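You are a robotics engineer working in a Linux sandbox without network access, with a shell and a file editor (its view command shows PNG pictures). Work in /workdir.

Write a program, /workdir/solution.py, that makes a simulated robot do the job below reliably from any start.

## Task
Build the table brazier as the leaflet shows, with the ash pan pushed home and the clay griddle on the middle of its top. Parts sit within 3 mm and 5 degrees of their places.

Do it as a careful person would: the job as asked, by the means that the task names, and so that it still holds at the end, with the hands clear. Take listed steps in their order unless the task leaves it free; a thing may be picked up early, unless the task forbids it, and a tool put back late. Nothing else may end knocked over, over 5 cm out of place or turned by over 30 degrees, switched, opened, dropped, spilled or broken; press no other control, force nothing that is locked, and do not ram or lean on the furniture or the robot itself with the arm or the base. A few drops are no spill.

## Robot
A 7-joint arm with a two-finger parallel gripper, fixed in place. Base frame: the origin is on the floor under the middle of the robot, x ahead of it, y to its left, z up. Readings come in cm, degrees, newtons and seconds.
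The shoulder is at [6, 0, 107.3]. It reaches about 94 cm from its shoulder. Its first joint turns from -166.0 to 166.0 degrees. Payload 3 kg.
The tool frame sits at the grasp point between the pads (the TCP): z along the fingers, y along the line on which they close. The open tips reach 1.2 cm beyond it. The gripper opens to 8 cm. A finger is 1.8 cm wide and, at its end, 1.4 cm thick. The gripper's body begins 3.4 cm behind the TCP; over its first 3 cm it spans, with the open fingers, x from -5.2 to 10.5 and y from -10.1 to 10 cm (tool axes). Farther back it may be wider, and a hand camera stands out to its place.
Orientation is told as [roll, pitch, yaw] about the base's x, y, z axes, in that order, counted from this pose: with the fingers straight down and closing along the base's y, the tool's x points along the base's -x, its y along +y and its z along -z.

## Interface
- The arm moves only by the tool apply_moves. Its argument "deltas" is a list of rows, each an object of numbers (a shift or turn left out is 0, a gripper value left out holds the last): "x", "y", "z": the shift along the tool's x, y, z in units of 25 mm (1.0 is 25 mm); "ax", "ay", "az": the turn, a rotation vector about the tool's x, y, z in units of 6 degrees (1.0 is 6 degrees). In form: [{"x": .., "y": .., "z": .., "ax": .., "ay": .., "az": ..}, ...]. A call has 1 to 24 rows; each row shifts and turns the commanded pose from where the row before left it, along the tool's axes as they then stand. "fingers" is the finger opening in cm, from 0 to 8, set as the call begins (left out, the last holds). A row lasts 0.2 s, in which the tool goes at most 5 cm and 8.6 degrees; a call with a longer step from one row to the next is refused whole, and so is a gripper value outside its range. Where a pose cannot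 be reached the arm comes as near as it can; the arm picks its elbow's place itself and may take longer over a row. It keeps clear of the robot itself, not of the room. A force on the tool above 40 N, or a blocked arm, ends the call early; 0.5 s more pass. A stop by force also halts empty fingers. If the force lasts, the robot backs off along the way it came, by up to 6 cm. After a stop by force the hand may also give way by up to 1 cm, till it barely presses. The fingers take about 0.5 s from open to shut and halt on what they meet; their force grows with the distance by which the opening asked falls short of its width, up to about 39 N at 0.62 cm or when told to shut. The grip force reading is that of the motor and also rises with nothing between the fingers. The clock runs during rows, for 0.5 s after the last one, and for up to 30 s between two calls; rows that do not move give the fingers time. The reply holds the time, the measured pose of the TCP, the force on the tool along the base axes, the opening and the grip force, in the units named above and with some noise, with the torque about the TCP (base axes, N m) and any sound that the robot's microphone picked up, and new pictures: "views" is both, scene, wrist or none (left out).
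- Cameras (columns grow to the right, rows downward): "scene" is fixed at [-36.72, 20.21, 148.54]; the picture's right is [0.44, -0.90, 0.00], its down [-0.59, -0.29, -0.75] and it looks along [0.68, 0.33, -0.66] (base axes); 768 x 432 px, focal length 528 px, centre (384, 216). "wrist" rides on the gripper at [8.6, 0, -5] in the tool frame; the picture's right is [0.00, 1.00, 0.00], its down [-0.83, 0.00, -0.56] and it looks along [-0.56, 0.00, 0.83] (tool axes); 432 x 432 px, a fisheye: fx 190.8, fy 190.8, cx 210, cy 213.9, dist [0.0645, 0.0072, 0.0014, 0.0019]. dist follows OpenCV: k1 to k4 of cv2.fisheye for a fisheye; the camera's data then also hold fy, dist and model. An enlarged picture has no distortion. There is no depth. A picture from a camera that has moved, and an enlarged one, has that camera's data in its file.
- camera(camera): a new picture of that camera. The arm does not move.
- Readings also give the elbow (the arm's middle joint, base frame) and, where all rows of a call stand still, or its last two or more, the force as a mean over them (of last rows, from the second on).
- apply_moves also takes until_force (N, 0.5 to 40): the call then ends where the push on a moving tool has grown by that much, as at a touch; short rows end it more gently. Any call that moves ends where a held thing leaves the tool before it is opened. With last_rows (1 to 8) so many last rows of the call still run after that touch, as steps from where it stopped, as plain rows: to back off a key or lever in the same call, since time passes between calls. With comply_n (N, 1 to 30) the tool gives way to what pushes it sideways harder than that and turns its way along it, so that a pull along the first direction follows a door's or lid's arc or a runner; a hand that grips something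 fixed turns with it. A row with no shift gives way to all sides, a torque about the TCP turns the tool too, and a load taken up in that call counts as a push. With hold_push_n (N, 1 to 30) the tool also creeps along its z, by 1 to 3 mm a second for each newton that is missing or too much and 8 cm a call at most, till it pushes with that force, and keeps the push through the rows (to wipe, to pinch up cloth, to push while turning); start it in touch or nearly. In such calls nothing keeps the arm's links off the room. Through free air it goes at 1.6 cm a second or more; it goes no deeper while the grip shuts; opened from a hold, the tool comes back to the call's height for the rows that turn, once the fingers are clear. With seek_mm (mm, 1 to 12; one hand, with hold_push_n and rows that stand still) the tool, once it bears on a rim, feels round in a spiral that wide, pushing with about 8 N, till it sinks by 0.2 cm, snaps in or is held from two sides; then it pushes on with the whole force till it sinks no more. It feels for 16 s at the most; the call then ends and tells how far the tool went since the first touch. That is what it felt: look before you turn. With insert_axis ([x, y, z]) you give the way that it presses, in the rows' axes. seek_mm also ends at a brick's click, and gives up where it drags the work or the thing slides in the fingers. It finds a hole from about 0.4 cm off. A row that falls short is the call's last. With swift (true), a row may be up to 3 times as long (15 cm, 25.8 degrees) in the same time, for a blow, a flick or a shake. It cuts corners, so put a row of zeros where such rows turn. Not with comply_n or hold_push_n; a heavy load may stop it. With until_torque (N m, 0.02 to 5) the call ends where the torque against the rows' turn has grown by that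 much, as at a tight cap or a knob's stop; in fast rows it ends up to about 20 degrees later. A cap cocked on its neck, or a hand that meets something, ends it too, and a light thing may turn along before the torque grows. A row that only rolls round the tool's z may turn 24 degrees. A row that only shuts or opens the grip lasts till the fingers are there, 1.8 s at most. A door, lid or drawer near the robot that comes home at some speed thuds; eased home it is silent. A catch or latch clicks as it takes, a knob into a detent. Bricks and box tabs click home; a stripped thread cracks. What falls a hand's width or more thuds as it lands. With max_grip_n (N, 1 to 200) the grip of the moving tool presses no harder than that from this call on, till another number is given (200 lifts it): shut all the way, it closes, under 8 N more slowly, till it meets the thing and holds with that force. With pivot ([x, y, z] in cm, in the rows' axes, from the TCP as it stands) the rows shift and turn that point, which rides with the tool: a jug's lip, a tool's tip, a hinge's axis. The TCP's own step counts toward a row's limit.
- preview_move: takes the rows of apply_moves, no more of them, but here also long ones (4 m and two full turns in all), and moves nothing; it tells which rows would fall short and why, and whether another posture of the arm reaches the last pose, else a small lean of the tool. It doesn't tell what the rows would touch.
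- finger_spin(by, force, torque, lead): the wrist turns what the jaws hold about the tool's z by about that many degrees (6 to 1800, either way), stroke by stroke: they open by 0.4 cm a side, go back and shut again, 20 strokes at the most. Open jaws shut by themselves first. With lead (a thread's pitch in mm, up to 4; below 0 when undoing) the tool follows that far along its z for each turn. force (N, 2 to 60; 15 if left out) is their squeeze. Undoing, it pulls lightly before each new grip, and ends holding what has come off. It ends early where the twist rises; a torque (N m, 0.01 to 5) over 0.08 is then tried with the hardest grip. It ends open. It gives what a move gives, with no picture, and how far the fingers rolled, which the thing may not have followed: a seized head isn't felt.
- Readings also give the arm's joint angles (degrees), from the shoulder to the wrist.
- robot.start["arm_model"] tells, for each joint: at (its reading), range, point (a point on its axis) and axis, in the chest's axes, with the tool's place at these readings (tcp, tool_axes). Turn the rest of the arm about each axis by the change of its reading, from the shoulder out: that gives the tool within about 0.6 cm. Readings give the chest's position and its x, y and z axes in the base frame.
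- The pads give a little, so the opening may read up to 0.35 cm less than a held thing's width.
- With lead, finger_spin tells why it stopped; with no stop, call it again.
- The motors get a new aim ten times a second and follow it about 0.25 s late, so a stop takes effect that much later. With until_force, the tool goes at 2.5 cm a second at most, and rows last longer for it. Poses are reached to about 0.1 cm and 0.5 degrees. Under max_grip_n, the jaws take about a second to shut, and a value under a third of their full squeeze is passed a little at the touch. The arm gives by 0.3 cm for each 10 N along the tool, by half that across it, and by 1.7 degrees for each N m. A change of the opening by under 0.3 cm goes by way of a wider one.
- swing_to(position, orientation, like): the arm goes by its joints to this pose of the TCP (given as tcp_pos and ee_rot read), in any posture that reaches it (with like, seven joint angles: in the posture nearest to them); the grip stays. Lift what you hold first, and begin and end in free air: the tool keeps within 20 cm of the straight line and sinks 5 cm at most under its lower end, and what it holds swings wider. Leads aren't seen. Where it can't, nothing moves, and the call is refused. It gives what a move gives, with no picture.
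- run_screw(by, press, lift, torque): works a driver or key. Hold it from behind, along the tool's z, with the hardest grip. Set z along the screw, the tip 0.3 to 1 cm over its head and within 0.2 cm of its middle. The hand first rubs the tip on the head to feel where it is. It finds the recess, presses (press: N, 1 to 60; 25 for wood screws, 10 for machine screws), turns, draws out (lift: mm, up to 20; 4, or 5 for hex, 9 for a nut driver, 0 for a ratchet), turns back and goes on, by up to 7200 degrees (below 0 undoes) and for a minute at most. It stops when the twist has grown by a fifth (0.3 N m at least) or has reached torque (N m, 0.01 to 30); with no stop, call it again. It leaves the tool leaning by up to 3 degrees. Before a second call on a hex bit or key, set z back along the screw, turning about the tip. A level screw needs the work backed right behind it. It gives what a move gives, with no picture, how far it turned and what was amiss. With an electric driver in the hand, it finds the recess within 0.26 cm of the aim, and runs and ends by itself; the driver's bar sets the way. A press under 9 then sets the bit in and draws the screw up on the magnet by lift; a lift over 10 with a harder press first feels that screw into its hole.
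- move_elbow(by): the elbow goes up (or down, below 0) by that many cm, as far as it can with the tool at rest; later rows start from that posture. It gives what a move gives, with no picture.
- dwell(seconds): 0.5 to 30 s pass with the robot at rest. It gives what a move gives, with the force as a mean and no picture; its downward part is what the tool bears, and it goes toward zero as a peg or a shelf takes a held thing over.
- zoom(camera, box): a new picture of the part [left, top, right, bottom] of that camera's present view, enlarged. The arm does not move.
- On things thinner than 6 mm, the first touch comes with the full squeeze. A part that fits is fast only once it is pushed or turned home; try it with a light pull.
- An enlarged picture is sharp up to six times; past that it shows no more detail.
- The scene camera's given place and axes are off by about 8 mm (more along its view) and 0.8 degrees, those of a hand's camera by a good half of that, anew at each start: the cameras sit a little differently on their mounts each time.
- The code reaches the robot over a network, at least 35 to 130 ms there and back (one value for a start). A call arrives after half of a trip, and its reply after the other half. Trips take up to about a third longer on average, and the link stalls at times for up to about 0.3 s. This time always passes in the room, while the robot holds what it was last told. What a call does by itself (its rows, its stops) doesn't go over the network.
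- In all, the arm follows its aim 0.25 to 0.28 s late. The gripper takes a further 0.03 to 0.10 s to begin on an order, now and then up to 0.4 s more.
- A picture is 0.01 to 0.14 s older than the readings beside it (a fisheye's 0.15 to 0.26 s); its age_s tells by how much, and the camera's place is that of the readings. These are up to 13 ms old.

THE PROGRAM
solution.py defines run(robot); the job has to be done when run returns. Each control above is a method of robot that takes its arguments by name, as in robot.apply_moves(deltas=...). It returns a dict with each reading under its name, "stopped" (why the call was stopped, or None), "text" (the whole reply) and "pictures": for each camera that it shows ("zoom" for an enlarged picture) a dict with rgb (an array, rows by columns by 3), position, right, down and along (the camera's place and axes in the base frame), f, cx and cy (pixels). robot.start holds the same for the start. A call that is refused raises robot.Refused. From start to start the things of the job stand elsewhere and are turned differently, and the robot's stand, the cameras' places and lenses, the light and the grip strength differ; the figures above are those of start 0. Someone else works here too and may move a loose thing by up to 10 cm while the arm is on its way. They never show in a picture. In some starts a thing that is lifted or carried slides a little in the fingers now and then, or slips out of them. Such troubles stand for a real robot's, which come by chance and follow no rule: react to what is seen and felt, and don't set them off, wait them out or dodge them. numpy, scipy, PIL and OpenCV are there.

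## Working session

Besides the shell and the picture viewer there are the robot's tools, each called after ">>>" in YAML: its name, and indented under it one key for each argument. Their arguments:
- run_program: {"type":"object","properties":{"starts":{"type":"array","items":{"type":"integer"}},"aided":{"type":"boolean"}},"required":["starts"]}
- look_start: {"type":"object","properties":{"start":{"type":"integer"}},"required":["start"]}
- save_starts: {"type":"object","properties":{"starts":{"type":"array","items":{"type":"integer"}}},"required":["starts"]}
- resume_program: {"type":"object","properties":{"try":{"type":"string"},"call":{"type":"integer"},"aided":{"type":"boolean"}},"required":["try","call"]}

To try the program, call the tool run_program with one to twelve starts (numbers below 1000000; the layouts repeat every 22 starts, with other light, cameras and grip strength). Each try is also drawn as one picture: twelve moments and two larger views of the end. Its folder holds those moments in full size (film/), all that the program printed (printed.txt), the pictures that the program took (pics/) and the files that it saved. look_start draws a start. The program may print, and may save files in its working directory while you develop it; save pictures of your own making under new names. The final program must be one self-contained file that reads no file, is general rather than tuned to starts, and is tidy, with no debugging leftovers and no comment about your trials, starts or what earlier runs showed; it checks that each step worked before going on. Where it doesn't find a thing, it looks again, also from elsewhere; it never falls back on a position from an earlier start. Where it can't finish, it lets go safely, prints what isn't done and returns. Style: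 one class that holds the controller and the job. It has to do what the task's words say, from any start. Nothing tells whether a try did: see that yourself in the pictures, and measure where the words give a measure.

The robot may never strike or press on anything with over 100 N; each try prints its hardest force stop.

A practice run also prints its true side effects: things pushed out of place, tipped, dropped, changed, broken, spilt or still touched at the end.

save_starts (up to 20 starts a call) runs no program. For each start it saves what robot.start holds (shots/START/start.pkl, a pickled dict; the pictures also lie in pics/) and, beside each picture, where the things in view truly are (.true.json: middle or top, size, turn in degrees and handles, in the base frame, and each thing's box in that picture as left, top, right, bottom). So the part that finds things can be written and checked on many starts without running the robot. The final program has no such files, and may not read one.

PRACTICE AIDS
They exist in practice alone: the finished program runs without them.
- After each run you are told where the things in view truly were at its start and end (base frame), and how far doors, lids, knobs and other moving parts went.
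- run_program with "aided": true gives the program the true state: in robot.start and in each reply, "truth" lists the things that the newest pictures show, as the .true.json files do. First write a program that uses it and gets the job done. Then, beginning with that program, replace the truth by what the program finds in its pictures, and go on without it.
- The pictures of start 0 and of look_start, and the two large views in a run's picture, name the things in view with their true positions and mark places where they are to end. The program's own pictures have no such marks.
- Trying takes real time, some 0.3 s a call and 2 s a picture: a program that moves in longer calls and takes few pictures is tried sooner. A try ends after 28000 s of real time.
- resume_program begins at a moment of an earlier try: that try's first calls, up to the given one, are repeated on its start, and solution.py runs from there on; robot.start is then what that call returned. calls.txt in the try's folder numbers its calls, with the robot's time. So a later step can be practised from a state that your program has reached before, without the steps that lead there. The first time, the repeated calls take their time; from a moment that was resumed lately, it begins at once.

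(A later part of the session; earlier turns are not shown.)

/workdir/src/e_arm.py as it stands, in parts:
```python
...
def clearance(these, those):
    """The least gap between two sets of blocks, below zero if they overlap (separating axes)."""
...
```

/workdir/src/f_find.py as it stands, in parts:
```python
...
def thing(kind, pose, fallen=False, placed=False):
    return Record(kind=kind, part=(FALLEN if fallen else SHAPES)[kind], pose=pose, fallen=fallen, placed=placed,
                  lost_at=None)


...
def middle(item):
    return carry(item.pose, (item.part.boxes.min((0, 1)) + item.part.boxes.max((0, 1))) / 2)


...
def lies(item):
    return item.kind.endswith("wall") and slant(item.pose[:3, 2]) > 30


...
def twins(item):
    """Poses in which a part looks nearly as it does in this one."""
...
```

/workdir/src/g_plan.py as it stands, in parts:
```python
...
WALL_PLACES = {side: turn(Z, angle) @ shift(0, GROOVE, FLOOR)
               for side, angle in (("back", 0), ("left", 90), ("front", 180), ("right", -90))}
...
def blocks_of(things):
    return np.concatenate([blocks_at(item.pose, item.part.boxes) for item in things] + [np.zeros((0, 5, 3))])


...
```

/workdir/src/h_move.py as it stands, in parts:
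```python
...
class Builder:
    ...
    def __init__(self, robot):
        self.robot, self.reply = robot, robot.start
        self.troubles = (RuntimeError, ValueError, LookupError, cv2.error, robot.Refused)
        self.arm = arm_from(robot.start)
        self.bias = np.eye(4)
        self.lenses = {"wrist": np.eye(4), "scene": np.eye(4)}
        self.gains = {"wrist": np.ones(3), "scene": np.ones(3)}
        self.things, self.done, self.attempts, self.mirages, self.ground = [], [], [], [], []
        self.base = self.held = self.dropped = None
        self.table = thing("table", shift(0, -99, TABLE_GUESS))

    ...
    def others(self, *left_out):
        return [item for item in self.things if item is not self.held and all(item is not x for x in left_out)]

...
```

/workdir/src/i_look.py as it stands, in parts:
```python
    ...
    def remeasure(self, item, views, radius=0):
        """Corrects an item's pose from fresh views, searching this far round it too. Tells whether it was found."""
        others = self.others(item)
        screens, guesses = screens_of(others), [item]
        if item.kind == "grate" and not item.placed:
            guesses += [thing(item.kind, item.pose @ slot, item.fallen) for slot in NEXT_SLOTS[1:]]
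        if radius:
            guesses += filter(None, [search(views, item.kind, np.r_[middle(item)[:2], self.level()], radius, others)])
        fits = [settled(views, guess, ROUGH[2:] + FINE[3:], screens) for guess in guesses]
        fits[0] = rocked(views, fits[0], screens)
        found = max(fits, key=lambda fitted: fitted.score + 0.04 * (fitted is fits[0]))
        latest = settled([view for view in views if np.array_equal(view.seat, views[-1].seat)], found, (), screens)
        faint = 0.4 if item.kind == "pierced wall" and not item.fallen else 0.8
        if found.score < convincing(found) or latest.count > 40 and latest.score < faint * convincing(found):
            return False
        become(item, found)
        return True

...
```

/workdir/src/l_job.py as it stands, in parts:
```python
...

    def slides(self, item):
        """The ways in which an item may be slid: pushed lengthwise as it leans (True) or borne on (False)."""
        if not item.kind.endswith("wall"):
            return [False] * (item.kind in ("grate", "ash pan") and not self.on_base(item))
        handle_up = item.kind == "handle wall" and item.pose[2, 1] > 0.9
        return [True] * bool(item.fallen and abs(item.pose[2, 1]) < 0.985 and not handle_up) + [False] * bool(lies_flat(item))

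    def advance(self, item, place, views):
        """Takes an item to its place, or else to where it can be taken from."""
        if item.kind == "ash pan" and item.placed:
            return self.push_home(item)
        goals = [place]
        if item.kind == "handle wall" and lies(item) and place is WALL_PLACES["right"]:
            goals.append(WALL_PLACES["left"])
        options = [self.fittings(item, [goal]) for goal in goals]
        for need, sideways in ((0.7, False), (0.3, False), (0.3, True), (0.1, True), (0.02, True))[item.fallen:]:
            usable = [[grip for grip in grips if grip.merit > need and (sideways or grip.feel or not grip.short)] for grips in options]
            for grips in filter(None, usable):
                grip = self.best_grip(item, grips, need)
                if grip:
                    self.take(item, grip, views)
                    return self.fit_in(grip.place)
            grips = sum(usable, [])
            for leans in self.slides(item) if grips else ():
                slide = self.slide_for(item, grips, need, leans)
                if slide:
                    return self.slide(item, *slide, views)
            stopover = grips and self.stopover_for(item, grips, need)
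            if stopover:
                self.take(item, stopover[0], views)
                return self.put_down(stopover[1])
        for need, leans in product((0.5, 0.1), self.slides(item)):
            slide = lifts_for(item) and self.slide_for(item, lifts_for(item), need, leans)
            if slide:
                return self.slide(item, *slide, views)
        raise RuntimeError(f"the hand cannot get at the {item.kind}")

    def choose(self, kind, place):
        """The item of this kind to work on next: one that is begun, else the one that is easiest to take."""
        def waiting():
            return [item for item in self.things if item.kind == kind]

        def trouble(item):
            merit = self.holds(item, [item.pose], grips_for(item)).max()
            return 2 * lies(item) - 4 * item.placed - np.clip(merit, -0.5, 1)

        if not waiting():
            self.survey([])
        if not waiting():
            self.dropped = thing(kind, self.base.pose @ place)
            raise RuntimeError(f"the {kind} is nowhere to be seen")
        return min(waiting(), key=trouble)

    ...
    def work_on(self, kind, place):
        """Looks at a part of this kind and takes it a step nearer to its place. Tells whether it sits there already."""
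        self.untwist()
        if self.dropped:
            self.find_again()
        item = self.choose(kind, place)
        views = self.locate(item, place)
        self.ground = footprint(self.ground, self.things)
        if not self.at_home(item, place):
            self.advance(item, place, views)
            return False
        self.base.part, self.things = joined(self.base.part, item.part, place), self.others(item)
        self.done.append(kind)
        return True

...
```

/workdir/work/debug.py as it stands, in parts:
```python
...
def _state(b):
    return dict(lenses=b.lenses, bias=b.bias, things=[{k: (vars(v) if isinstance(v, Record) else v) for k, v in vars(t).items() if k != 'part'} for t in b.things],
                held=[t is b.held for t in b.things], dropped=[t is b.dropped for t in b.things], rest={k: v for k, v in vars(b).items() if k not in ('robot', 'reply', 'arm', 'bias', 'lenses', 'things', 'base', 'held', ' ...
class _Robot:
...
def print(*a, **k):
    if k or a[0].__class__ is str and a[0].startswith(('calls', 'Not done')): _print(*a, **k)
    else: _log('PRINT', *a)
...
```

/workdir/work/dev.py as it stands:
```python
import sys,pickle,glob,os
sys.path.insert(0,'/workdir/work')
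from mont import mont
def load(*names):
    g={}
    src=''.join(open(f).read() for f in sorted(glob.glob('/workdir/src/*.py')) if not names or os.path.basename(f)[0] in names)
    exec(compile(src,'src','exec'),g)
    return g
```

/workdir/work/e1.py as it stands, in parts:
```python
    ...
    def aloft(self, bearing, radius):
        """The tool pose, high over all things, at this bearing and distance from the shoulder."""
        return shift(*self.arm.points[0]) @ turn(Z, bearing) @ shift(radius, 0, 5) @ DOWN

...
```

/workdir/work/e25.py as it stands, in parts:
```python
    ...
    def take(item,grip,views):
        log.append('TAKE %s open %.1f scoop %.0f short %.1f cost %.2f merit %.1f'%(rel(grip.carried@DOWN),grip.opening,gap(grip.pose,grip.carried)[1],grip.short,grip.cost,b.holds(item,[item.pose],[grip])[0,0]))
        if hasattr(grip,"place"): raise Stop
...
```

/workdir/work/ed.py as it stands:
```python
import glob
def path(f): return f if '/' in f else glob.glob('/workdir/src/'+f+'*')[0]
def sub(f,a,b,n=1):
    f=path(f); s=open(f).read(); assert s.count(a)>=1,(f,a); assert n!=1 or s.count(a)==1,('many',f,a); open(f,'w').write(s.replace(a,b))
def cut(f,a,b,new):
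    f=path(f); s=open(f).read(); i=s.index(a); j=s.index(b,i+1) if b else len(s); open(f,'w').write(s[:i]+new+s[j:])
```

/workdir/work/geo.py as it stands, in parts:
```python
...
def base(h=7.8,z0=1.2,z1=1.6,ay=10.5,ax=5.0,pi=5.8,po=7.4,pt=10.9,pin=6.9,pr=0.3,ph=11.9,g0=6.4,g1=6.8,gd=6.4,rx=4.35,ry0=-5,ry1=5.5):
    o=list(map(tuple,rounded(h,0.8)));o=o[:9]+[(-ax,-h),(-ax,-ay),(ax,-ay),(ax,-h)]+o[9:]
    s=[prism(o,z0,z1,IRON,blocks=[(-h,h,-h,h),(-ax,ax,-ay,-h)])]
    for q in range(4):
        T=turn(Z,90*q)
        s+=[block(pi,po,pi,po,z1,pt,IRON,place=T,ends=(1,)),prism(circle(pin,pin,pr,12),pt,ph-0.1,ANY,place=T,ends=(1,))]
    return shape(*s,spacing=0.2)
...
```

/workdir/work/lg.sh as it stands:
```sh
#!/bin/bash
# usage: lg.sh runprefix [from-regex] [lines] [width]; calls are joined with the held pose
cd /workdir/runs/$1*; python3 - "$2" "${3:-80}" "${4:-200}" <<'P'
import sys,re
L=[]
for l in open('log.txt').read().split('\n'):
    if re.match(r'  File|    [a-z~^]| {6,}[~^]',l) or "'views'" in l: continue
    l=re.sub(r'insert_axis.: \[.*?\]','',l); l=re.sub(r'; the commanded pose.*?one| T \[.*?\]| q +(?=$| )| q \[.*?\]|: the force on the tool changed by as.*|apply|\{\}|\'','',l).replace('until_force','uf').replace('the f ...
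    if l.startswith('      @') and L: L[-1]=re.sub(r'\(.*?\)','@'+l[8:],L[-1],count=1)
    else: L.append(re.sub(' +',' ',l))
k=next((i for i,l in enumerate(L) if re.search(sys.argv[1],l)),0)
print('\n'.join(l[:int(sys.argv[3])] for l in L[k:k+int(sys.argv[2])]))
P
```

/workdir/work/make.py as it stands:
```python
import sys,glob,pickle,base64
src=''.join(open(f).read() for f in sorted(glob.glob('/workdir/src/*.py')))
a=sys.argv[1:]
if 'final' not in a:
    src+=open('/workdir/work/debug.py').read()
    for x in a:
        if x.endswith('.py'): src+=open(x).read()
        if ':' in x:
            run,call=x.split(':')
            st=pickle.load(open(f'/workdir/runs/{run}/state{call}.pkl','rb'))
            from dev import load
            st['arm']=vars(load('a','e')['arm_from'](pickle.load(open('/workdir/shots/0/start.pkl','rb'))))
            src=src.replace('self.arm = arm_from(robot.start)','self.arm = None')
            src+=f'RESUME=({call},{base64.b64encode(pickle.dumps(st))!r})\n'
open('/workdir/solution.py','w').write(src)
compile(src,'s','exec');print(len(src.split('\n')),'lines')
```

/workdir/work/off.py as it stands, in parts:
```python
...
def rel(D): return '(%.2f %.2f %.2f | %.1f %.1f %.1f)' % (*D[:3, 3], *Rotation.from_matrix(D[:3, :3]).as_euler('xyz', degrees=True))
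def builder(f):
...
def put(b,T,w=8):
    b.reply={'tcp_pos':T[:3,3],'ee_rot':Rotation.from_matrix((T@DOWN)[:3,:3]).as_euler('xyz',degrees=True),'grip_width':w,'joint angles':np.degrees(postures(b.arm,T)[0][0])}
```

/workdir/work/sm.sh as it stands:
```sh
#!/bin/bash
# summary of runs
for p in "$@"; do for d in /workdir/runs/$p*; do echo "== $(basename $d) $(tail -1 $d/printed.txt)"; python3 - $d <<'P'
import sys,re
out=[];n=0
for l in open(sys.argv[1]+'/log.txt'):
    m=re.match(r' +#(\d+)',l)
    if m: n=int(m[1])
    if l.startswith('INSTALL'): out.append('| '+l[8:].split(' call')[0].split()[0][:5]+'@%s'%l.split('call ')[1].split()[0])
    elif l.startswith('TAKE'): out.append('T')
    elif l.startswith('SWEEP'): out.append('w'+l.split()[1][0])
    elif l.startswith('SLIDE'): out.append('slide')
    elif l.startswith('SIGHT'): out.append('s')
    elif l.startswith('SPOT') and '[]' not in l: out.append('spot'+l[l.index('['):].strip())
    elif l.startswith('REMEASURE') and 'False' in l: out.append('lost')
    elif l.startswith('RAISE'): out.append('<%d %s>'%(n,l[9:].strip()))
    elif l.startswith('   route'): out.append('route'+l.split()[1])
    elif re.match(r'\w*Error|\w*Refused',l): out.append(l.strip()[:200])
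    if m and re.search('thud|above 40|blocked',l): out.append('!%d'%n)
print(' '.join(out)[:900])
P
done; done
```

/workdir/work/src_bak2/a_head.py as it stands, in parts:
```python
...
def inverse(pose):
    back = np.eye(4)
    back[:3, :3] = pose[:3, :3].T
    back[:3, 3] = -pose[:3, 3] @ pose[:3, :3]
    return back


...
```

>>> resume_program:
  try: "069_start538"
  call: 177

```text
start 538: the program ran to its end; ended at 420 s after 14 calls; force stops 0; side effects: none; picture: runs/071_start538/film.png
truly, at the start (base frame, cm): pierced wall middle [54.8, 1.5, 79.3], turned -34.0 degrees; handle wall middle [75.9, 11.4, 75.5], turned 148.0 degrees; handle wall middle [59.2, 8.0, 79.3], turned -34.0 degrees; draught wall middle [52.9, -1.2, 79.3], turned -34.0 degrees; ash pan middle [70.1, -6.2, 75.7], turned -45.0 degrees; fire grate middle [92.7, 16.0, 75.5], turned -52.0 degrees; pot frame middle [41.4, 47.0, 75.0], turned -45.0 degrees; clay griddle middle [25.8, 35.6, 75.5], turned -122.0 degrees; brazier base middle [47.8, 21.7, 79.9], turned -45.0 degrees; hinge fork middle [11.9, 48.2, 76.8], turned -45.0 degrees; ring bracket middle [18.7, 55.7, 75.7], turned -41.0 degrees
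truly, at the end (base frame, cm): pierced wall middle [53.2, 27.1, 80.3], turned -45.0 degrees; handle wall middle [43.8, 27.3, 80.3], turned 45.0 degrees; handle wall middle [53.3, 17.7, 80.3], turned -135.0 degrees; draught wall middle [44.0, 17.8, 80.3], turned -45.0 degrees; ash pan middle [47.2, 20.9, 77.5], turned -45.0 degrees; fire grate middle [92.7, 16.0, 75.5], turned -52.0 degrees; pot frame middle [41.4, 47.0, 75.0], turned -45.0 degrees; clay griddle middle [25.8, 35.6, 75.5], turned -122.0 degrees; brazier base middle [47.7, 21.5, 79.9], turned -45.0 degrees; wall rack middle [56.2, 3.6, 75.1], turned -34.0 degrees; brazier leaflet middle [72.3, 41.5, 87.3], turned -45.0 degrees
installed True
calls 191 t 419.5 real 23 cpu 2
```

```bash
cd /workdir; grep -E " q \[|INSTALL|TAKE|RAISE|Error" runs/071_start538/log.txt | sed -E 's/ F \[.*\] T \[[^]]*\] w [0-9.]+ [0-9.]+//' | cut -c1-220 | head -20
```

```text
INSTALL ash pan call 178 cpu 0
   #179 t391.4 apply13 {'until_force': 10} (-0.09 -0.02 38.29 | 0.0 -0.1 72.7) q [-93, 24, 127, 125, -20, 71, 16]  
   #180 t395.8 swing0 {'position': [48.45, 22.46, 112.27], 'orientation': [0.0, -0.1, 27.8], 'like': [27.813185248076977, -13.685135662401217, 0.0007264237305153529, 126.00226595640615, -0.004682640608037316, 67.68369585
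   #181 t399.2 apply13 {} (2.40 -8.22 16.40 | 0.4 10.1 -20.7) q [18, -5, 2, 153, 19, 34, 69]  
   #184 t405.0 apply18 {'fingers': 0.0} (-0.02 -17.16 7.09 | -0.2 -25.0 90.4) q [44, 5, -19, 160, 132, 13, -151]  
   #186 t411.5 apply20 {'until_force': 6} (-0.06 -11.66 4.17 | -0.1 -24.9 89.9) q [45, 17, -16, 150, 135, 15, -148]  
   #187 t415.0 apply17 {'until_force': 4} (-0.14 -10.72 4.22 | -0.1 -24.9 89.9) q [45, 17, -15, 149, 135, 14, -147] stopped in row 15: the force on the tool changed by as much as was asked; the commanded pose now lies on
   #189 t418.6 apply8 {} (0.34 -3.05 16.52 | 0.2 -5.1 102.4) q [24, 0, 2, 149, 6, 27, -37]  
```

```bash
cd /workdir; ls runs/069_start537/*.pkl | xargs -n1 basename | tr '\n' ' '; work/lg.sh 069_start537 'AGAIN' 200 170 | grep -v "^ #" | grep -v BASE | head -50
```

```text
d001_spot.pkl d002_re_pierced_wall.pkl d003_re_pierced_wall.pkl d004_sight_pierced_wall.pkl d005_re_pierced_wall.pkl d006_re_handle_wall.pkl d007_re_handle_wall.pkl d008_re_handle_wall.pkl d009_re_draught_wall.pkl d010_re_handle_wall.pkl d011_re_rack.pkl d012_again.pkl d013_re_handle_wall.pkl d014_re_handle_wall.pkl d015_re_handle_wall.pkl d016_sight_handle_wall.pkl d017_sight_handle_wall.pkl d018_re_handle_wall.pkl d019_re_handle_wall.pkl d020_re_handle_wall.pkl d021_re_handle_wall.pkl d022_re_draught_wall.pkl d023_re_rack.pkl d024_re_ash_pan.pkl d025_again.pkl d026_re_handle_wall.pkl d027_re_handle_wall.pkl d028_re_handle_wall.pkl d029_re_handle_wall.pkl d030_re_handle_wall.pkl state105.pkl state108.pkl state129.pkl state135.pkl state139.pkl state143.pkl state147.pkl state151.pkl state20.pkl state42.pkl state45.pkl state58.pkl state64.pkl AGAIN call 58
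REMEASURE draught wall True (17.92 -14.33 0.82 | 0.5 0.0 0.3) change (0.01 -0.03 -0.00 | -0.0 -0.0 -0.1) d009_re_draught_wall
REMEASURE handle wall True (15.78 5.02 2.35 | 105.6 -0.0 157.4) change (-0.06 0.02 -0.12 | 0.8 0.3 -0.1) d010_re_handle_wall
REMEASURE rack True (17.81 -8.21 0.02 | 0.0 0.0 0.6) change (-0.00 -0.09 0.00 | 0.0 -0.0 -0.1) d011_re_rack
FOUND handle wall 0.81 (10.51 -3.93 2.24 | -86.9 -0.5 -41.7) fallen True placed False d012_again
ROUND call 64
REMEASURE handle wall True (15.67 5.04 2.50 | 105.1 0.0 157.5) change (0.11 0.14 -0.07 | -0.6 0.1 -0.0) d013_re_handle_wall
REMEASURE handle wall True (10.45 -3.92 2.32 | -87.6 -0.8 -41.7) change (-0.05 -0.08 -0.02 | -0.7 -0.1 -0.3) d014_re_handle_wall
TAKE handle wall (-0.00 1.70 7.08 | -0.0 60.0 90.0) open 6.800000000000001 scoop 46 short 0.0
REMEASURE handle wall True (15.66 5.03 2.50 | 104.8 0.0 157.4) change (0.01 -0.00 -0.01 | -0.2 -0.0 -0.0) d015_re_handle_wall
SIGHT handle wall base (0.00 0.00 0.00 | 0.0 0.0 0.0) item (16.95 8.43 6.35 | 61.3 -0.2 156.8) from grip (0.39 0.04 0.09 | 0.2 -31.4 0.6) [0.60/145] d016_sight_handle_wal
SIGHT handle wall base (0.01 -0.03 0.00 | -0.0 0.0 0.1) item (6.66 -0.22 11.91 | 12.9 0.6 -90.7) from grip (0.38 -0.05 0.09 | -0.6 -31.3 0.7) [0.73/145, 0.65/145, 0.92/20
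SWEEP True (6.45 0.05 10.76 | 12.9 0.1 -89.8)
ROUND call 105
REMEASURE handle wall True (6.76 -0.01 1.98 | 0.8 -0.2 -89.7) change (0.01 0.16 0.18 | 0.8 -0.2 0.3) d018_re_handle_wall
REMEASURE handle wall True (10.66 -3.91 2.40 | -89.0 -4.4 -41.0) change (0.12 -0.08 0.17 | -1.3 -0.9 -3.6) d019_re_handle_wall
INSTALL handle wall call 108 cpu 84
ROUND call 108
REMEASURE handle wall True (10.61 -3.84 2.52 | -90.2 -4.5 -40.9) change (-0.07 -0.13 0.02 | -1.3 -0.1 -0.0) d020_re_handle_wall
TAKE handle wall (2.13 -1.77 3.68 | 90.0 0.0 25.0) open 2.2 scoop 0 short 0.0
REMEASURE handle wall True (10.60 -3.86 2.48 | -89.8 -4.5 -41.0) change (-0.00 0.04 -0.02 | 0.5 0.1 -0.0) d021_re_handle_wall
RAISE in take something came up with the handle wall
PRINT something came up with the handle wall
AGAIN call 129
REMEASURE draught wall True (17.89 -14.34 0.82 | 0.7 -0.0 0.5) change (-0.03 0.05 0.00 | 0.1 -0.0 0.3) d022_re_draught_wall
REMEASURE rack True (17.84 -8.26 0.02 | 0.0 0.0 0.5) change (0.02 0.01 -0.00 | 0.0 0.0 -0.1) d023_re_rack
REMEASURE ash pan True (35.61 -9.10 0.01 | 0.0 0.0 10.0) change (-0.10 0.06 -0.00 | -0.0 0.0 -0.6) d024_re_ash_pan
FOUND handle wall 0.70 (16.64 2.95 2.44 | 90.2 -4.8 -41.3) fallen False placed False d025_again
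ROUND call 135
REMEASURE handle wall True (16.61 2.98 2.51 | 90.3 -4.1 -41.2) change (-0.03 0.07 -0.00 | 0.0 0.1 -0.6) d026_re_handle_wall
RAISE in advance the hand cannot get at the handle wall
PRINT the hand cannot get at the handle wall
ROUND call 139
REMEASURE handle wall True (16.61 3.00 2.58 | 90.9 -4.8 -41.3) change (-0.01 0.07 -0.02 | 0.6 -0.1 0.7) d027_re_handle_wall
RAISE in advance the hand cannot get at the handle wall
PRINT the hand cannot get at the handle wall
ROUND call 143
REMEASURE handle wall True (16.53 3.06 2.43 | 90.0 -4.5 -41.1) change (-0.11 -0.14 0.01 | -0.8 0.1 -0.3) d028_re_handle_wall
RAISE in advance the hand cannot get at the handle wall
PRINT the hand cannot get at the handle wall
ROUND call 147
REMEASURE handle wall True (16.55 3.02 2.48 | 90.2 -4.5 -41.2) change (0.04 0.05 0.02 | 0.2 -0.1 -0.0) d029_re_handle_wall
RAISE in advance the hand cannot get at the handle wall
PRINT the hand cannot get at the handle wall
ROUND call 151
REMEASURE handle wall True (16.56 3.02 2.48 | 90.2 -4.5 -41.2) change (0.01 -0.00 -0.01 | 0.0 -0.0 0.0) d030_re_handle_wall
RAISE in advance the hand cannot get at the handle wall
PRINT the hand cannot get at the handle wall
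```

```bash
cd /workdir/work; cat > e2.py <<'E'
from ed import *
sub('i','''        if radius:
            guesses += filter''','''        if lies(item) and item.lost_at is not None:      # from afar its two faces look much the same
            guesses += [thing(item.kind, pose, True) for pose in twins(thing(item.kind, item.pose, True))[1:]]
        if radius:
            guesses += filter''')
sub('l','''        """The item of this kind to work on next: one that is begun, else the one that is easiest to take."""''',
'''        """The item of this kind to work on next: one that is begun or in the way, else the one that is easiest to take."""''')
sub('l','''            return 2 * lies(item) - 4 * item.placed - np.clip(merit, -0.5, 1)''',
'''            in_the_way = clearance(blocks_of([item]), blocks_of([thing(kind, self.base.pose @ place)])) < 0.1
            return 2 * lies(item) - 4 * item.placed - 4 * in_the_way - np.clip(merit, -0.5, 1)''')
E
python3 e2.py; cat > t1.py <<'E'
from off import *
b,views=builder('/workdir/runs/069_start537/d026_re_handle_wall.pkl')
it=[t for t in b.things if t.kind=='handle wall'][-1]; it.lost_at=middle(it)
print(rel(inverse(b.base.pose)@it.pose)); t=time.time()
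print(b.remeasure(it,views,14), rel(inverse(b.base.pose)@it.pose), it.fallen, time.time()-t)
b,views=builder('/workdir/runs/069_start537/state64.pkl'); put(b,b.aloft(20,50))
it=b.choose('handle wall',WALL_PLACES['right']); print(rel(inverse(b.base.pose)@it.pose))
E
python3 t1.py; python3 make.py 069_start537:58
```

```text
(16.61 2.98 2.51 | 90.3 -4.1 -41.2)
True (10.68 -3.80 2.43 | -89.3 -4.1 -41.2) True 2.8837175369262695
(10.51 -3.93 2.24 | -86.9 -0.5 -41.7)
2284 lines
```

>>> resume_program:
  try: "069_start537"
  call: 58

```text
start 537: the program ran to its end; ended at 257 s after 43 calls; force stops 0; side effects: none; picture: runs/072_start537/film.png
truly, at the start (base frame, cm): pierced wall middle [41.3, 39.5, 79.3], turned 1.0 degrees; handle wall middle [40.8, 59.4, 75.5], turned 157.0 degrees; handle wall middle [41.3, 47.4, 79.3], turned 1.0 degrees; draught wall middle [41.4, 36.2, 79.3], turned 1.0 degrees; ash pan middle [58.5, 45.9, 75.7], turned 10.0 degrees; fire grate middle [59.1, 63.6, 75.5], turned 9.0 degrees; pot frame middle [1.0, 62.5, 75.0], turned 0.0 degrees; clay griddle middle [4.8, 43.1, 75.5], turned 87.0 degrees; wall rack middle [41.3, 42.3, 75.1], turned 1.0 degrees
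truly, at the end (base frame, cm): pierced wall middle [23.5, 57.1, 80.3], turned 0.0 degrees; handle wall middle [40.9, 59.5, 75.5], turned 157.0 degrees; handle wall middle [37.0, 49.9, 76.3], turned -42.0 degrees; draught wall middle [41.4, 36.2, 79.3], turned 0.0 degrees; ash pan middle [58.5, 45.9, 75.7], turned 10.0 degrees; fire grate middle [59.1, 63.6, 75.5], turned 9.0 degrees; pot frame middle [1.0, 62.5, 75.0], turned 0.0 degrees; clay griddle middle [4.8, 43.1, 75.5], turned 87.0 degrees; wall rack middle [41.3, 42.3, 75.1], turned 0.0 degrees; brazier base middle [23.5, 49.2, 79.9], turned 0.0 degrees; brazier leaflet middle [26.5, 80.4, 87.3], turned 0.0 degrees
calls 101 t 256.6 real 94 cpu 52
```

```bash
cd /workdir; work/sm.sh 072
```

```text
== 072_start537 calls 101 t 256.6 real 94 cpu 52
| handl@59 <71 advance the hand cannot get at the handle wall> <78 advance the hand cannot get at the handle wall> <85 advance the hand cannot get at the handle wall> <92 advance the hand cannot get at the handle wall> <99 advance the hand cannot get at the handle wall>
```

```bash
cd /workdir/work; cat > e3.py <<'E'
from ed import *
sub('l','''        goals = [place]
        if item.kind == "handle wall" and lies(item) and place is WALL_PLACES["right"]:
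            goals.append(WALL_PLACES["left"])
''','''        goals = [place]
        if place is WALL_PLACES["right"]:      # the other side may serve for the time being
            taken = any(self.in_the_way(other, place) for other in self.others(item) if other.kind == item.kind)
            goals = [place] * (not taken) + [WALL_PLACES["left"]] * (lies(item) or taken and not item.placed)
''')
sub('l','''    def slides(self, item):''','''    def in_the_way(self, item, place):
        return clearance(blocks_of([item]), blocks_of([thing(item.kind, self.base.pose @ place)])) < 0.1

    def slides(self, item):''')
sub('l','''            in_the_way = clearance(blocks_of([item]), blocks_of([thing(kind, self.base.pose @ place)])) < 0.1
            return 2 * lies(item) - 4 * item.placed - 4 * in_the_way - np.clip(merit, -0.5, 1)''',
'''            return (item is self.stuck,
                    2 * lies(item) - 4 * item.placed - 8 * self.in_the_way(item, place) - np.clip(merit, -0.5, 1))''')
sub('l','''        raise RuntimeError(f"the hand cannot get at the {item.kind}")''','''        self.stuck = item
        raise RuntimeError(f"the hand cannot get at the {item.kind}")''')
sub('l','''            self.advance(item, place, views)
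            return False''','''            self.advance(item, place, views)
            self.stuck = None
            return False''')
sub('h','self.base = self.held = self.dropped = None','self.base = self.held = self.dropped = self.stuck = None')
sub('/workdir/work/debug.py',"'held', 'dropped', 'scene'","'held', 'dropped', 'stuck', 'scene'")
E
python3 e3.py;  python3 make.py 069_start537:58
```

```text
2290 lines
```

>>> resume_program:
  try: "069_start537"
  call: 58

```text
start 537: the program ran to its end; ended at 175 s after 13 calls; force stops 0; side effects: none; picture: runs/073_start537/film.png
truly, at the start (base frame, cm): pierced wall middle [41.3, 39.5, 79.3], turned 1.0 degrees; handle wall middle [40.8, 59.4, 75.5], turned 157.0 degrees; handle wall middle [41.3, 47.4, 79.3], turned 1.0 degrees; draught wall middle [41.4, 36.2, 79.3], turned 1.0 degrees; ash pan middle [58.5, 45.9, 75.7], turned 10.0 degrees; fire grate middle [59.1, 63.6, 75.5], turned 9.0 degrees; pot frame middle [1.0, 62.5, 75.0], turned 0.0 degrees; clay griddle middle [4.8, 43.1, 75.5], turned 87.0 degrees; wall rack middle [41.3, 42.3, 75.1], turned 1.0 degrees
truly, at the end (base frame, cm): pierced wall middle [23.5, 57.1, 80.3], turned 0.0 degrees; handle wall middle [40.9, 59.5, 75.5], turned 157.0 degrees; handle wall middle [37.0, 49.9, 76.3], turned -42.0 degrees; draught wall middle [41.4, 36.2, 79.3], turned 0.0 degrees; ash pan middle [58.5, 45.9, 75.7], turned 10.0 degrees; fire grate middle [59.1, 63.6, 75.5], turned 9.0 degrees; pot frame middle [1.0, 62.5, 75.0], turned 0.0 degrees; clay griddle middle [4.8, 43.1, 75.5], turned 87.0 degrees; wall rack middle [41.3, 42.3, 75.1], turned 0.0 degrees; brazier base middle [23.5, 49.2, 79.9], turned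 0.0 degrees; brazier leaflet middle [26.5, 80.4, 87.3], turned 0.0 degrees
~~~~~~~~~~~~~~~~~~~~~~~~~~~~~~~~
TypeError: can't multiply sequence by non-int of type 'numpy.bool'

calls 71 t 174.7 real 36 cpu 19
```

```bash
cd /workdir; work/sm.sh 073
```

```text
== 073_start537 calls 71 t 174.7 real 36 cpu 19
| handl@59 TypeError: can't multiply sequence by non-int of type 'numpy.bool'
```

```bash
cd /workdir/work; cat > e3.py <<'E'
from ed import *
sub('l','''            taken = any(self.in_the_way(other, place) for other in self.others(item) if other.kind == item.kind)
            goals = [place] * (not taken) + [WALL_PLACES["left"]] * (lies(item) or taken and not item.placed)
''','''            if any(self.in_the_way(other, place) for other in self.others(item) if other.kind == item.kind):
                goals = [] if item.placed else [WALL_PLACES["left"]]
            elif lies(item):
                goals.append(WALL_PLACES["left"])
''')
E
python3 e3.py;  python3 make.py 069_start537:58
```

```text
2292 lines
```

>>> resume_program:
  try: "069_start537"
  call: 58

```text
start 537: the program ran to its end; ended at 813 s after 270 calls; force stops 0; side effects: none; picture: runs/074_start537/film.png
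truly, at the start (base frame, cm): pierced wall middle [41.3, 39.5, 79.3], turned 1.0 degrees; handle wall middle [40.8, 59.4, 75.5], turned 157.0 degrees; handle wall middle [41.3, 47.4, 79.3], turned 1.0 degrees; draught wall middle [41.4, 36.2, 79.3], turned 1.0 degrees; ash pan middle [58.5, 45.9, 75.7], turned 10.0 degrees; fire grate middle [59.1, 63.6, 75.5], turned 9.0 degrees; pot frame middle [1.0, 62.5, 75.0], turned 0.0 degrees; clay griddle middle [4.8, 43.1, 75.5], turned 87.0 degrees; wall rack middle [41.3, 42.3, 75.1], turned 1.0 degrees
truly, at the end (base frame, cm): pierced wall middle [23.5, 57.1, 80.3], turned 0.0 degrees; handle wall middle [30.2, 50.4, 80.3], turned -90.0 degrees; handle wall middle [35.3, 43.0, 77.1], turned -92.0 degrees; draught wall middle [41.4, 36.1, 79.3], turned 0.0 degrees; ash pan middle [58.5, 45.9, 75.7], turned 10.0 degrees; fire grate middle [59.1, 63.6, 75.5], turned 9.0 degrees; pot frame middle [1.0, 62.5, 75.0], turned 0.0 degrees; clay griddle middle [4.8, 43.1, 75.5], turned 87.0 degrees; wall rack middle [41.4, 42.2, 75.1], turned 0.0 degrees; brazier base middle [23.5, 49.1, 79.9], turned 0.0 degrees; brazier leaflet middle [26.5, 80.4, 87.3], turned 0.0 degrees
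calls 328 t 813.3 real 629 cpu 217
```

```bash
cd /workdir; work/sm.sh 074
```

```text
== 074_start537 calls 328 t 813.3 real 629 cpu 217
| handl@59 <71 advance the hand cannot get at the handle wall> T s route-0.2 s T s T s wT | handl@157 T s T route-0.7 s route-0.2 slide T <243 take the fingers did not get the handle wall> slide T s <283 take the handle wall has slid towards the finger tips> <298 advance the hand cannot get at the handle wall> <305 advance the hand cannot get at the handle wall> <312 advance the hand cannot get at the handle wall> <319 advance the hand cannot get at the handle wall> <326 advance the hand cannot get at the handle wall>
```

```bash
cd /workdir; work/lg.sh 074 'INSTALL handle wall call 157' 400 190 | grep -v BASE | grep -E "^[A-Z]|thud" | head -60
```

```text
INSTALL handle wall call 157 cpu 54
ROUND call 157
REMEASURE handle wall True (19.89 -3.74 2.38 | -75.8 -0.2 87.0) change (-1.34 0.40 -0.69 | 4.5 20.4 13.6) d020_re_handle_wall
TAKE handle wall (2.13 -1.77 3.68 | 90.0 0.0 25.0) open 2.2 scoop 0 short 0.0
REMEASURE handle wall True (19.92 -3.75 2.33 | -75.3 0.2 86.5) change (-0.01 0.04 -0.04 | 0.4 0.6 0.2) d021_re_handle_wall
SIGHT handle wall base (0.00 0.00 0.00 | -0.0 0.0 -0.0) item (19.85 -3.75 5.29 | -75.2 0.2 86.5) from grip (0.01 0.00 0.13 | -0.0 -0.0 0.0) [0.91/177] d022_sight_handle_wall
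ROUND call 178
REMEASURE handle wall True (25.00 -3.77 2.34 | -75.2 0.6 88.5) change (-2.37 4.56 -0.25 | 14.8 2.2 62.6) d023_re_handle_wall
REMEASURE handle wall True (25.01 -3.76 2.33 | -75.5 0.2 88.4) change (0.00 0.01 -0.01 | -0.2 -0.0 -0.4) d024_re_handle_wall
TAKE handle wall (-0.13 -1.77 3.68 | -90.0 0.0 155.0) open 2.2 scoop 0 short 0.0
REMEASURE handle wall True (25.01 -3.75 2.32 | -75.4 0.2 88.5) change (0.01 0.00 -0.00 | 0.0 -0.1 -0.0) d025_re_handle_wall
SIGHT handle wall base (0.00 0.00 0.00 | -0.0 0.0 -0.0) item (24.91 -3.80 5.36 | -75.3 0.4 88.4) from grip (-0.00 -0.03 0.05 | 0.0 -0.2 0.0) [0.93/146] d026_sight_handle_wall
ROUND call 207
REMEASURE handle wall True (15.53 -3.59 2.35 | -75.5 -0.3 -85.8) change (2.22 4.82 -0.22 | 14.5 -3.5 -62.3) d027_re_handle_wall
REMEASURE handle wall True (15.52 -3.59 2.34 | -75.7 -0.1 -85.8) change (0.00 0.01 -0.02 | -0.2 0.1 0.2) d028_re_handle_wall
SLIDE handle wall (20.22 -1.88 5.22 | 0.0 37.0 15.0) [-6.4 -1.7 0. ] 
REMEASURE handle wall True (15.50 -3.59 2.34 | -75.6 -0.1 -85.9) change (-0.00 -0.01 -0.01 | 0.1 0.0 -0.0) d029_re_handle_wall
ROUND call 227
REMEASURE handle wall True (9.54 -5.37 2.13 | -73.3 -2.2 -83.5) change (0.10 0.27 0.19 | 2.5 -2.8 -1.4) d030_re_handle_wall
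TAKE handle wall (-4.70 -0.00 8.30 | 0.0 -0.0 180.0) open 5 scoop 30 short 0.0
REMEASURE handle wall True (9.54 -5.41 2.14 | -73.4 -1.9 -83.4) change (0.04 -0.01 -0.00 | -0.1 -0.0 0.3) d031_re_handle_wall
RAISE in take the fingers did not get the handle wall
PRINT the fingers did not get the handle wall
AGAIN call 244
REMEASURE draught wall True (17.89 -14.23 0.83 | 0.2 -0.0 0.6) change (-0.04 0.09 0.00 | -0.3 0.0 0.4) d032_re_draught_wall
REMEASURE rack True (17.81 -8.26 0.03 | 0.0 0.0 0.5) change (0.00 -0.05 -0.00 | 0.0 -0.0 -0.2) d033_re_rack
REMEASURE ash pan True (35.64 -9.03 0.02 | 0.0 0.0 10.1) change (-0.08 0.03 -0.00 | -0.0 0.0 -0.6) d034_re_ash_pan
FOUND handle wall 0.85 (7.57 -5.39 0.90 | -63.7 0.9 -91.5) fallen True placed False d035_again
ROUND call 250
REMEASURE handle wall True (7.54 -5.36 1.05 | -64.3 1.0 -91.4) change (-0.03 -0.15 0.04 | -0.6 0.0 0.2) d036_re_handle_wall
SLIDE handle wall (12.11 -1.64 4.96 | 0.0 44.0 15.0) [ 0.7 -2.5 0. ] 
REMEASURE handle wall True (7.53 -5.36 1.05 | -64.2 1.0 -91.5) change (-0.00 -0.00 -0.01 | 0.1 0.0 -0.1) d037_re_handle_wall
ROUND call 264
REMEASURE handle wall True (7.83 -7.08 1.20 | -65.7 2.1 -94.5) change (-0.50 -0.22 -0.15 | -1.4 3.2 -0.2) d038_re_handle_wall
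TAKE handle wall (0.00 -0.00 8.30 | 0.0 -0.0 180.0) open 5 scoop 30 short 0.0
REMEASURE handle wall True (7.82 -7.09 1.21 | -65.7 2.1 -94.5) change (0.01 -0.02 -0.00 | -0.1 -0.0 0.0) d039_re_handle_wall
SIGHT handle wall base (0.00 0.00 0.00 | 0.0 0.0 0.0) item (7.42 -7.16 3.39 | -35.5 0.5 -93.3) from grip (-0.06 -0.07 0.98 | 0.1 1.9 -0.1) [0.63/188] d040_sight_handle_wall
RAISE in take the handle wall has slid towards the finger tips
PRINT the handle wall has slid towards the finger tips
AGAIN call 287
REMEASURE draught wall True (17.91 -14.21 0.84 | 0.0 0.0 0.2) change (-0.01 -0.04 0.00 | -0.2 -0.0 -0.6) d041_re_draught_wall
REMEASURE rack True (17.92 -8.28 0.04 | 0.0 0.0 0.4) change (0.09 -0.09 0.00 | -0.0 -0.0 -0.2) d042_re_rack
FOUND handle wall 0.79 (7.49 -7.33 1.87 | -71.9 0.4 -91.8) fallen True placed False d043_again
ROUND call 293
REMEASURE handle wall True (7.46 -7.27 1.95 | -72.3 0.2 -91.8) change (-0.05 -0.08 -0.01 | -0.4 -0.1 -0.2) d044_re_handle_wall
RAISE in advance the hand cannot get at the handle wall
PRINT the hand cannot get at the handle wall
ROUND call 300
REMEASURE handle wall True (7.46 -7.28 1.97 | -72.3 0.2 -91.8) change (0.01 -0.02 0.00 | 0.1 -0.0 0.0) d045_re_handle_wall
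RAISE in advance the hand cannot get at the handle wall
PRINT the hand cannot get at the handle wall
ROUND call 307
REMEASURE handle wall True (7.45 -7.26 1.96 | -72.3 0.2 -91.8) change (-0.02 0.00 -0.01 | -0.0 -0.0 -0.0) d046_re_handle_wall
RAISE in advance the hand cannot get at the handle wall
PRINT the hand cannot get at the handle wall
ROUND call 314
REMEASURE handle wall True (7.46 -7.28 1.96 | -72.2 0.1 -91.8) change (0.02 0.01 0.01 | 0.1 -0.0 -0.1) d047_re_handle_wall
RAISE in advance the hand cannot get at the handle wall
PRINT the hand cannot get at the handle wall
ROUND call 321
```

View /workdir/runs/074_start537/film.png

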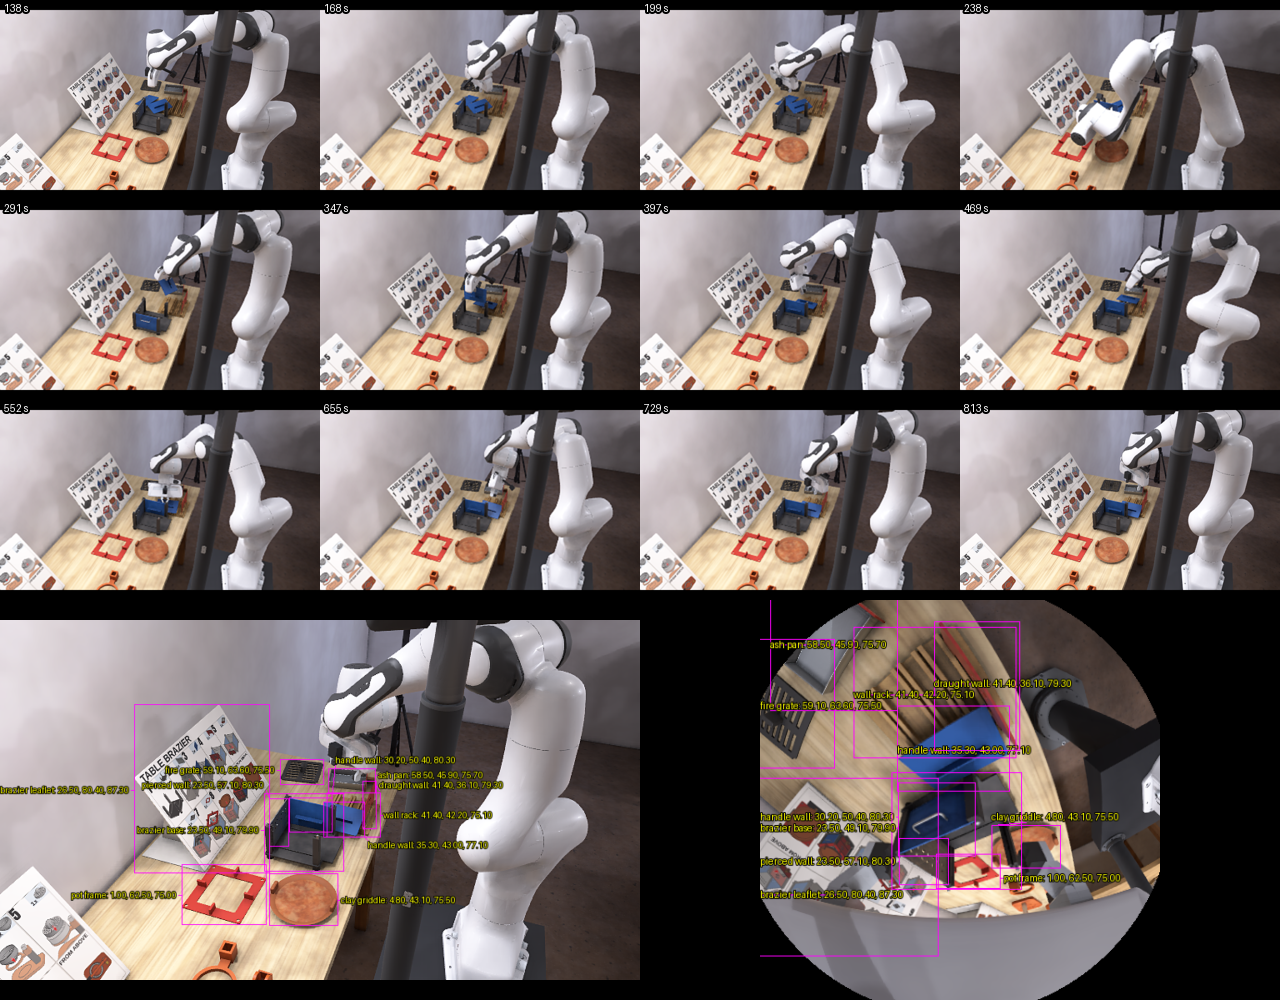

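```bash
cd /workdir; work/lg.sh 074 'd022_sight' 16 200 | grep -v BASE; work/lg.sh 074 'd026_sight' 16 200 | grep -v BASE; grep -n "rack" runs/074_start537/log.txt | head -5; grep -l "by_the_ledge\|TAKE handle wall (.* -1.77 3.68" runs/0[4-7]*/log.txt | tr '\n' ' '
```

```text
SIGHT handle wall base (0.00 0.00 0.00 | -0.0 0.0 -0.0) item (19.85 -3.75 5.29 | -75.2 0.2 86.5) from grip (0.01 0.00 0.13 | -0.0 -0.0 0.0) [0.91/177] d022_sight_handle_wall
 #173 t411.4 17 (21.16 -7.33 12.27 | -0.2 -36.9 90.7) F [-0.1, -0.4, -2.8] w 0.3 37.7 
 #174 t412.7 move_0 {by: 1.6} (21.10 -7.27 12.28 | -0.2 -36.9 90.7) F [-0.4, 0.2, -3.0] w 0.3 37.8 
 #175 t414.6 7 {uf: 6} @(25.01 -6.72 7.21 | -90.3 -61.9 90.8) F [0.5, 0.3, -2.5] w 0.3 37.6 
 #176 t417.2 12 {uf: 4} @(24.93 -6.73 6.46 | -90.3 -61.9 90.8) F [-0.4, 0.4, -2.4] w 0.3 38.0 STOP 10
 #177 t418.6 3 {fingers: 2.2} (21.12 -7.35 9.26 | -0.2 -36.9 90.7) F [0.04, -0.15, -0.46] w 2.19 0.1
 #178 t421.5 5 {uf: 10} (21.10 -7.83 14.84 | -0.2 -36.9 90.7) F [-1.0, -0.9, 0.6] w 2.19 0.0
ROUND call 178
 #179 t425.8 16 (22.61 -7.09 19.39 | 0.3 10.0 -10.6) F [0.7, 0.6, 0.2] w 2.19 0.1 
 #182 t430.8 17 (20.54 -7.32 19.53 | 0.2 -4.5 109.5) F [-0.3, -0.1, 0.5] w 2.19 0.1 
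REMEASURE handle wall True (25.00 -3.77 2.34 | -75.2 0.6 88.5) change (-2.37 4.56 -0.25 | 14.8 2.2 62.6) d023_re_handle_wall
 #185 t445.1 20 (19.65 -2.94 16.35 | 0.4 -4.8 -38.8) F [-0.4, -0.6, 0.4] w 2.19 0.1 
 #188 t448.5 9 (16.56 -5.28 15.65 | -0.1 -19.7 21.2) F [-0.6, -0.1, -0.5] w 2.19 0.1 
REMEASURE handle wall True (25.01 -3.76 2.33 | -75.5 0.2 88.4) change (0.00 0.01 -0.01 | -0.2 -0.0 -0.4) d024_re_handle_wall
TAKE handle wall (-0.13 -1.77 3.68 | -90.0 0.0 155.0) open 2.2 scoop 0 short 0.0
 route -0.7 71
SIGHT handle wall base (0.00 0.00 0.00 | -0.0 0.0 -0.0) item (24.91 -3.80 5.36 | -75.3 0.4 88.4) from grip (-0.00 -0.03 0.05 | 0.0 -0.2 0.0) [0.93/146] d026_sight_handle_wall
 route -0.2 36
 #201 t484.6 24 (17.07 -7.81 13.54 | -5.3 -19.9 145.7) F [0.7, 0.1, -1.3] w 0.28 38.0 
 #202 t487.4 11 (19.47 -8.24 10.62 | -0.2 -36.8 91.3) F [0.4, -0.1, -2.0] w 0.28 38.1 
 #203 t489.7 move_0 {by: 5.1} (19.41 -8.23 10.65 | -0.2 -36.8 91.4) F [-0.1, 0.5, -1.5] w 0.28 37.7 
 #204 t491.7 7 {uf: 6} @(15.68 -6.82 6.97 | -90.0 61.9 -88.8) F [-0.3, -0.6, -1.4] w 0.28 37.6 
 #205 t493.7 9 {uf: 4} @(15.67 -6.82 6.47 | -90.0 61.9 -88.8) F [0.2, 1.2, -0.3] w 0.28 37.9 STOP 7
 #206 t495.1 3 {fingers: 2.2} (19.44 -8.28 7.42 | -0.1 -36.8 91.3) F [0.04, 0.15, 0.2] w 2.19 0.0
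 #207 t498.0 5 {uf: 10} (19.41 -8.80 12.98 | -0.1 -36.8 91.3) F [-0.4, -1.6, -0.4] w 2.19 0.1
ROUND call 207
 #208 t502.2 16 (22.77 -7.05 19.32 | 0.2 9.7 -10.8) F [0.6, 0.4, 0.6] w 2.19 0.2 
 #211 t507.2 17 (20.56 -7.53 19.57 | 0.4 -5.0 109.4) F [0.7, 0.2, -0.6] w 2.19 0.1 
REMEASURE handle wall True (15.53 -3.59 2.35 | -75.5 -0.3 -85.8) change (2.22 4.82 -0.22 | 14.5 -3.5 -62.3) d027_re_handle_wall
 #214 t521.0 20 (19.13 -2.62 16.45 | 0.3 -4.8 -38.0) F [-0.4, -0.4, -0.1] w 2.19 0.0 
 #217 t524.4 9 (15.66 -4.90 15.73 | -0.3 -20.1 22.0) F [0.6, -0.5, -0.4] w 2.19 0.0 
REMEASURE handle wall True (15.52 -3.59 2.34 | -75.7 -0.1 -85.8) change (0.00 0.01 -0.02 | -0.2 0.1 0.2) d028_re_handle_wall
13:REMEASURE rack True (17.79 -8.22 0.01 | 0.0 0.0 0.6) change (-0.01 -0.09 0.00 | -0.0 -0.0 -0.1)  d003_re_rack
255:REMEASURE rack True (17.81 -8.26 0.03 | 0.0 0.0 0.5) change (0.00 -0.05 -0.00 | 0.0 -0.0 -0.2)  d033_re_rack
311:REMEASURE rack True (17.92 -8.28 0.04 | 0.0 0.0 0.4) change (0.09 -0.09 0.00 | -0.0 -0.0 -0.2)  d042_re_rack
runs/056_start400/log.txt runs/069_start537/log.txt runs/074_start537/log.txt 
```

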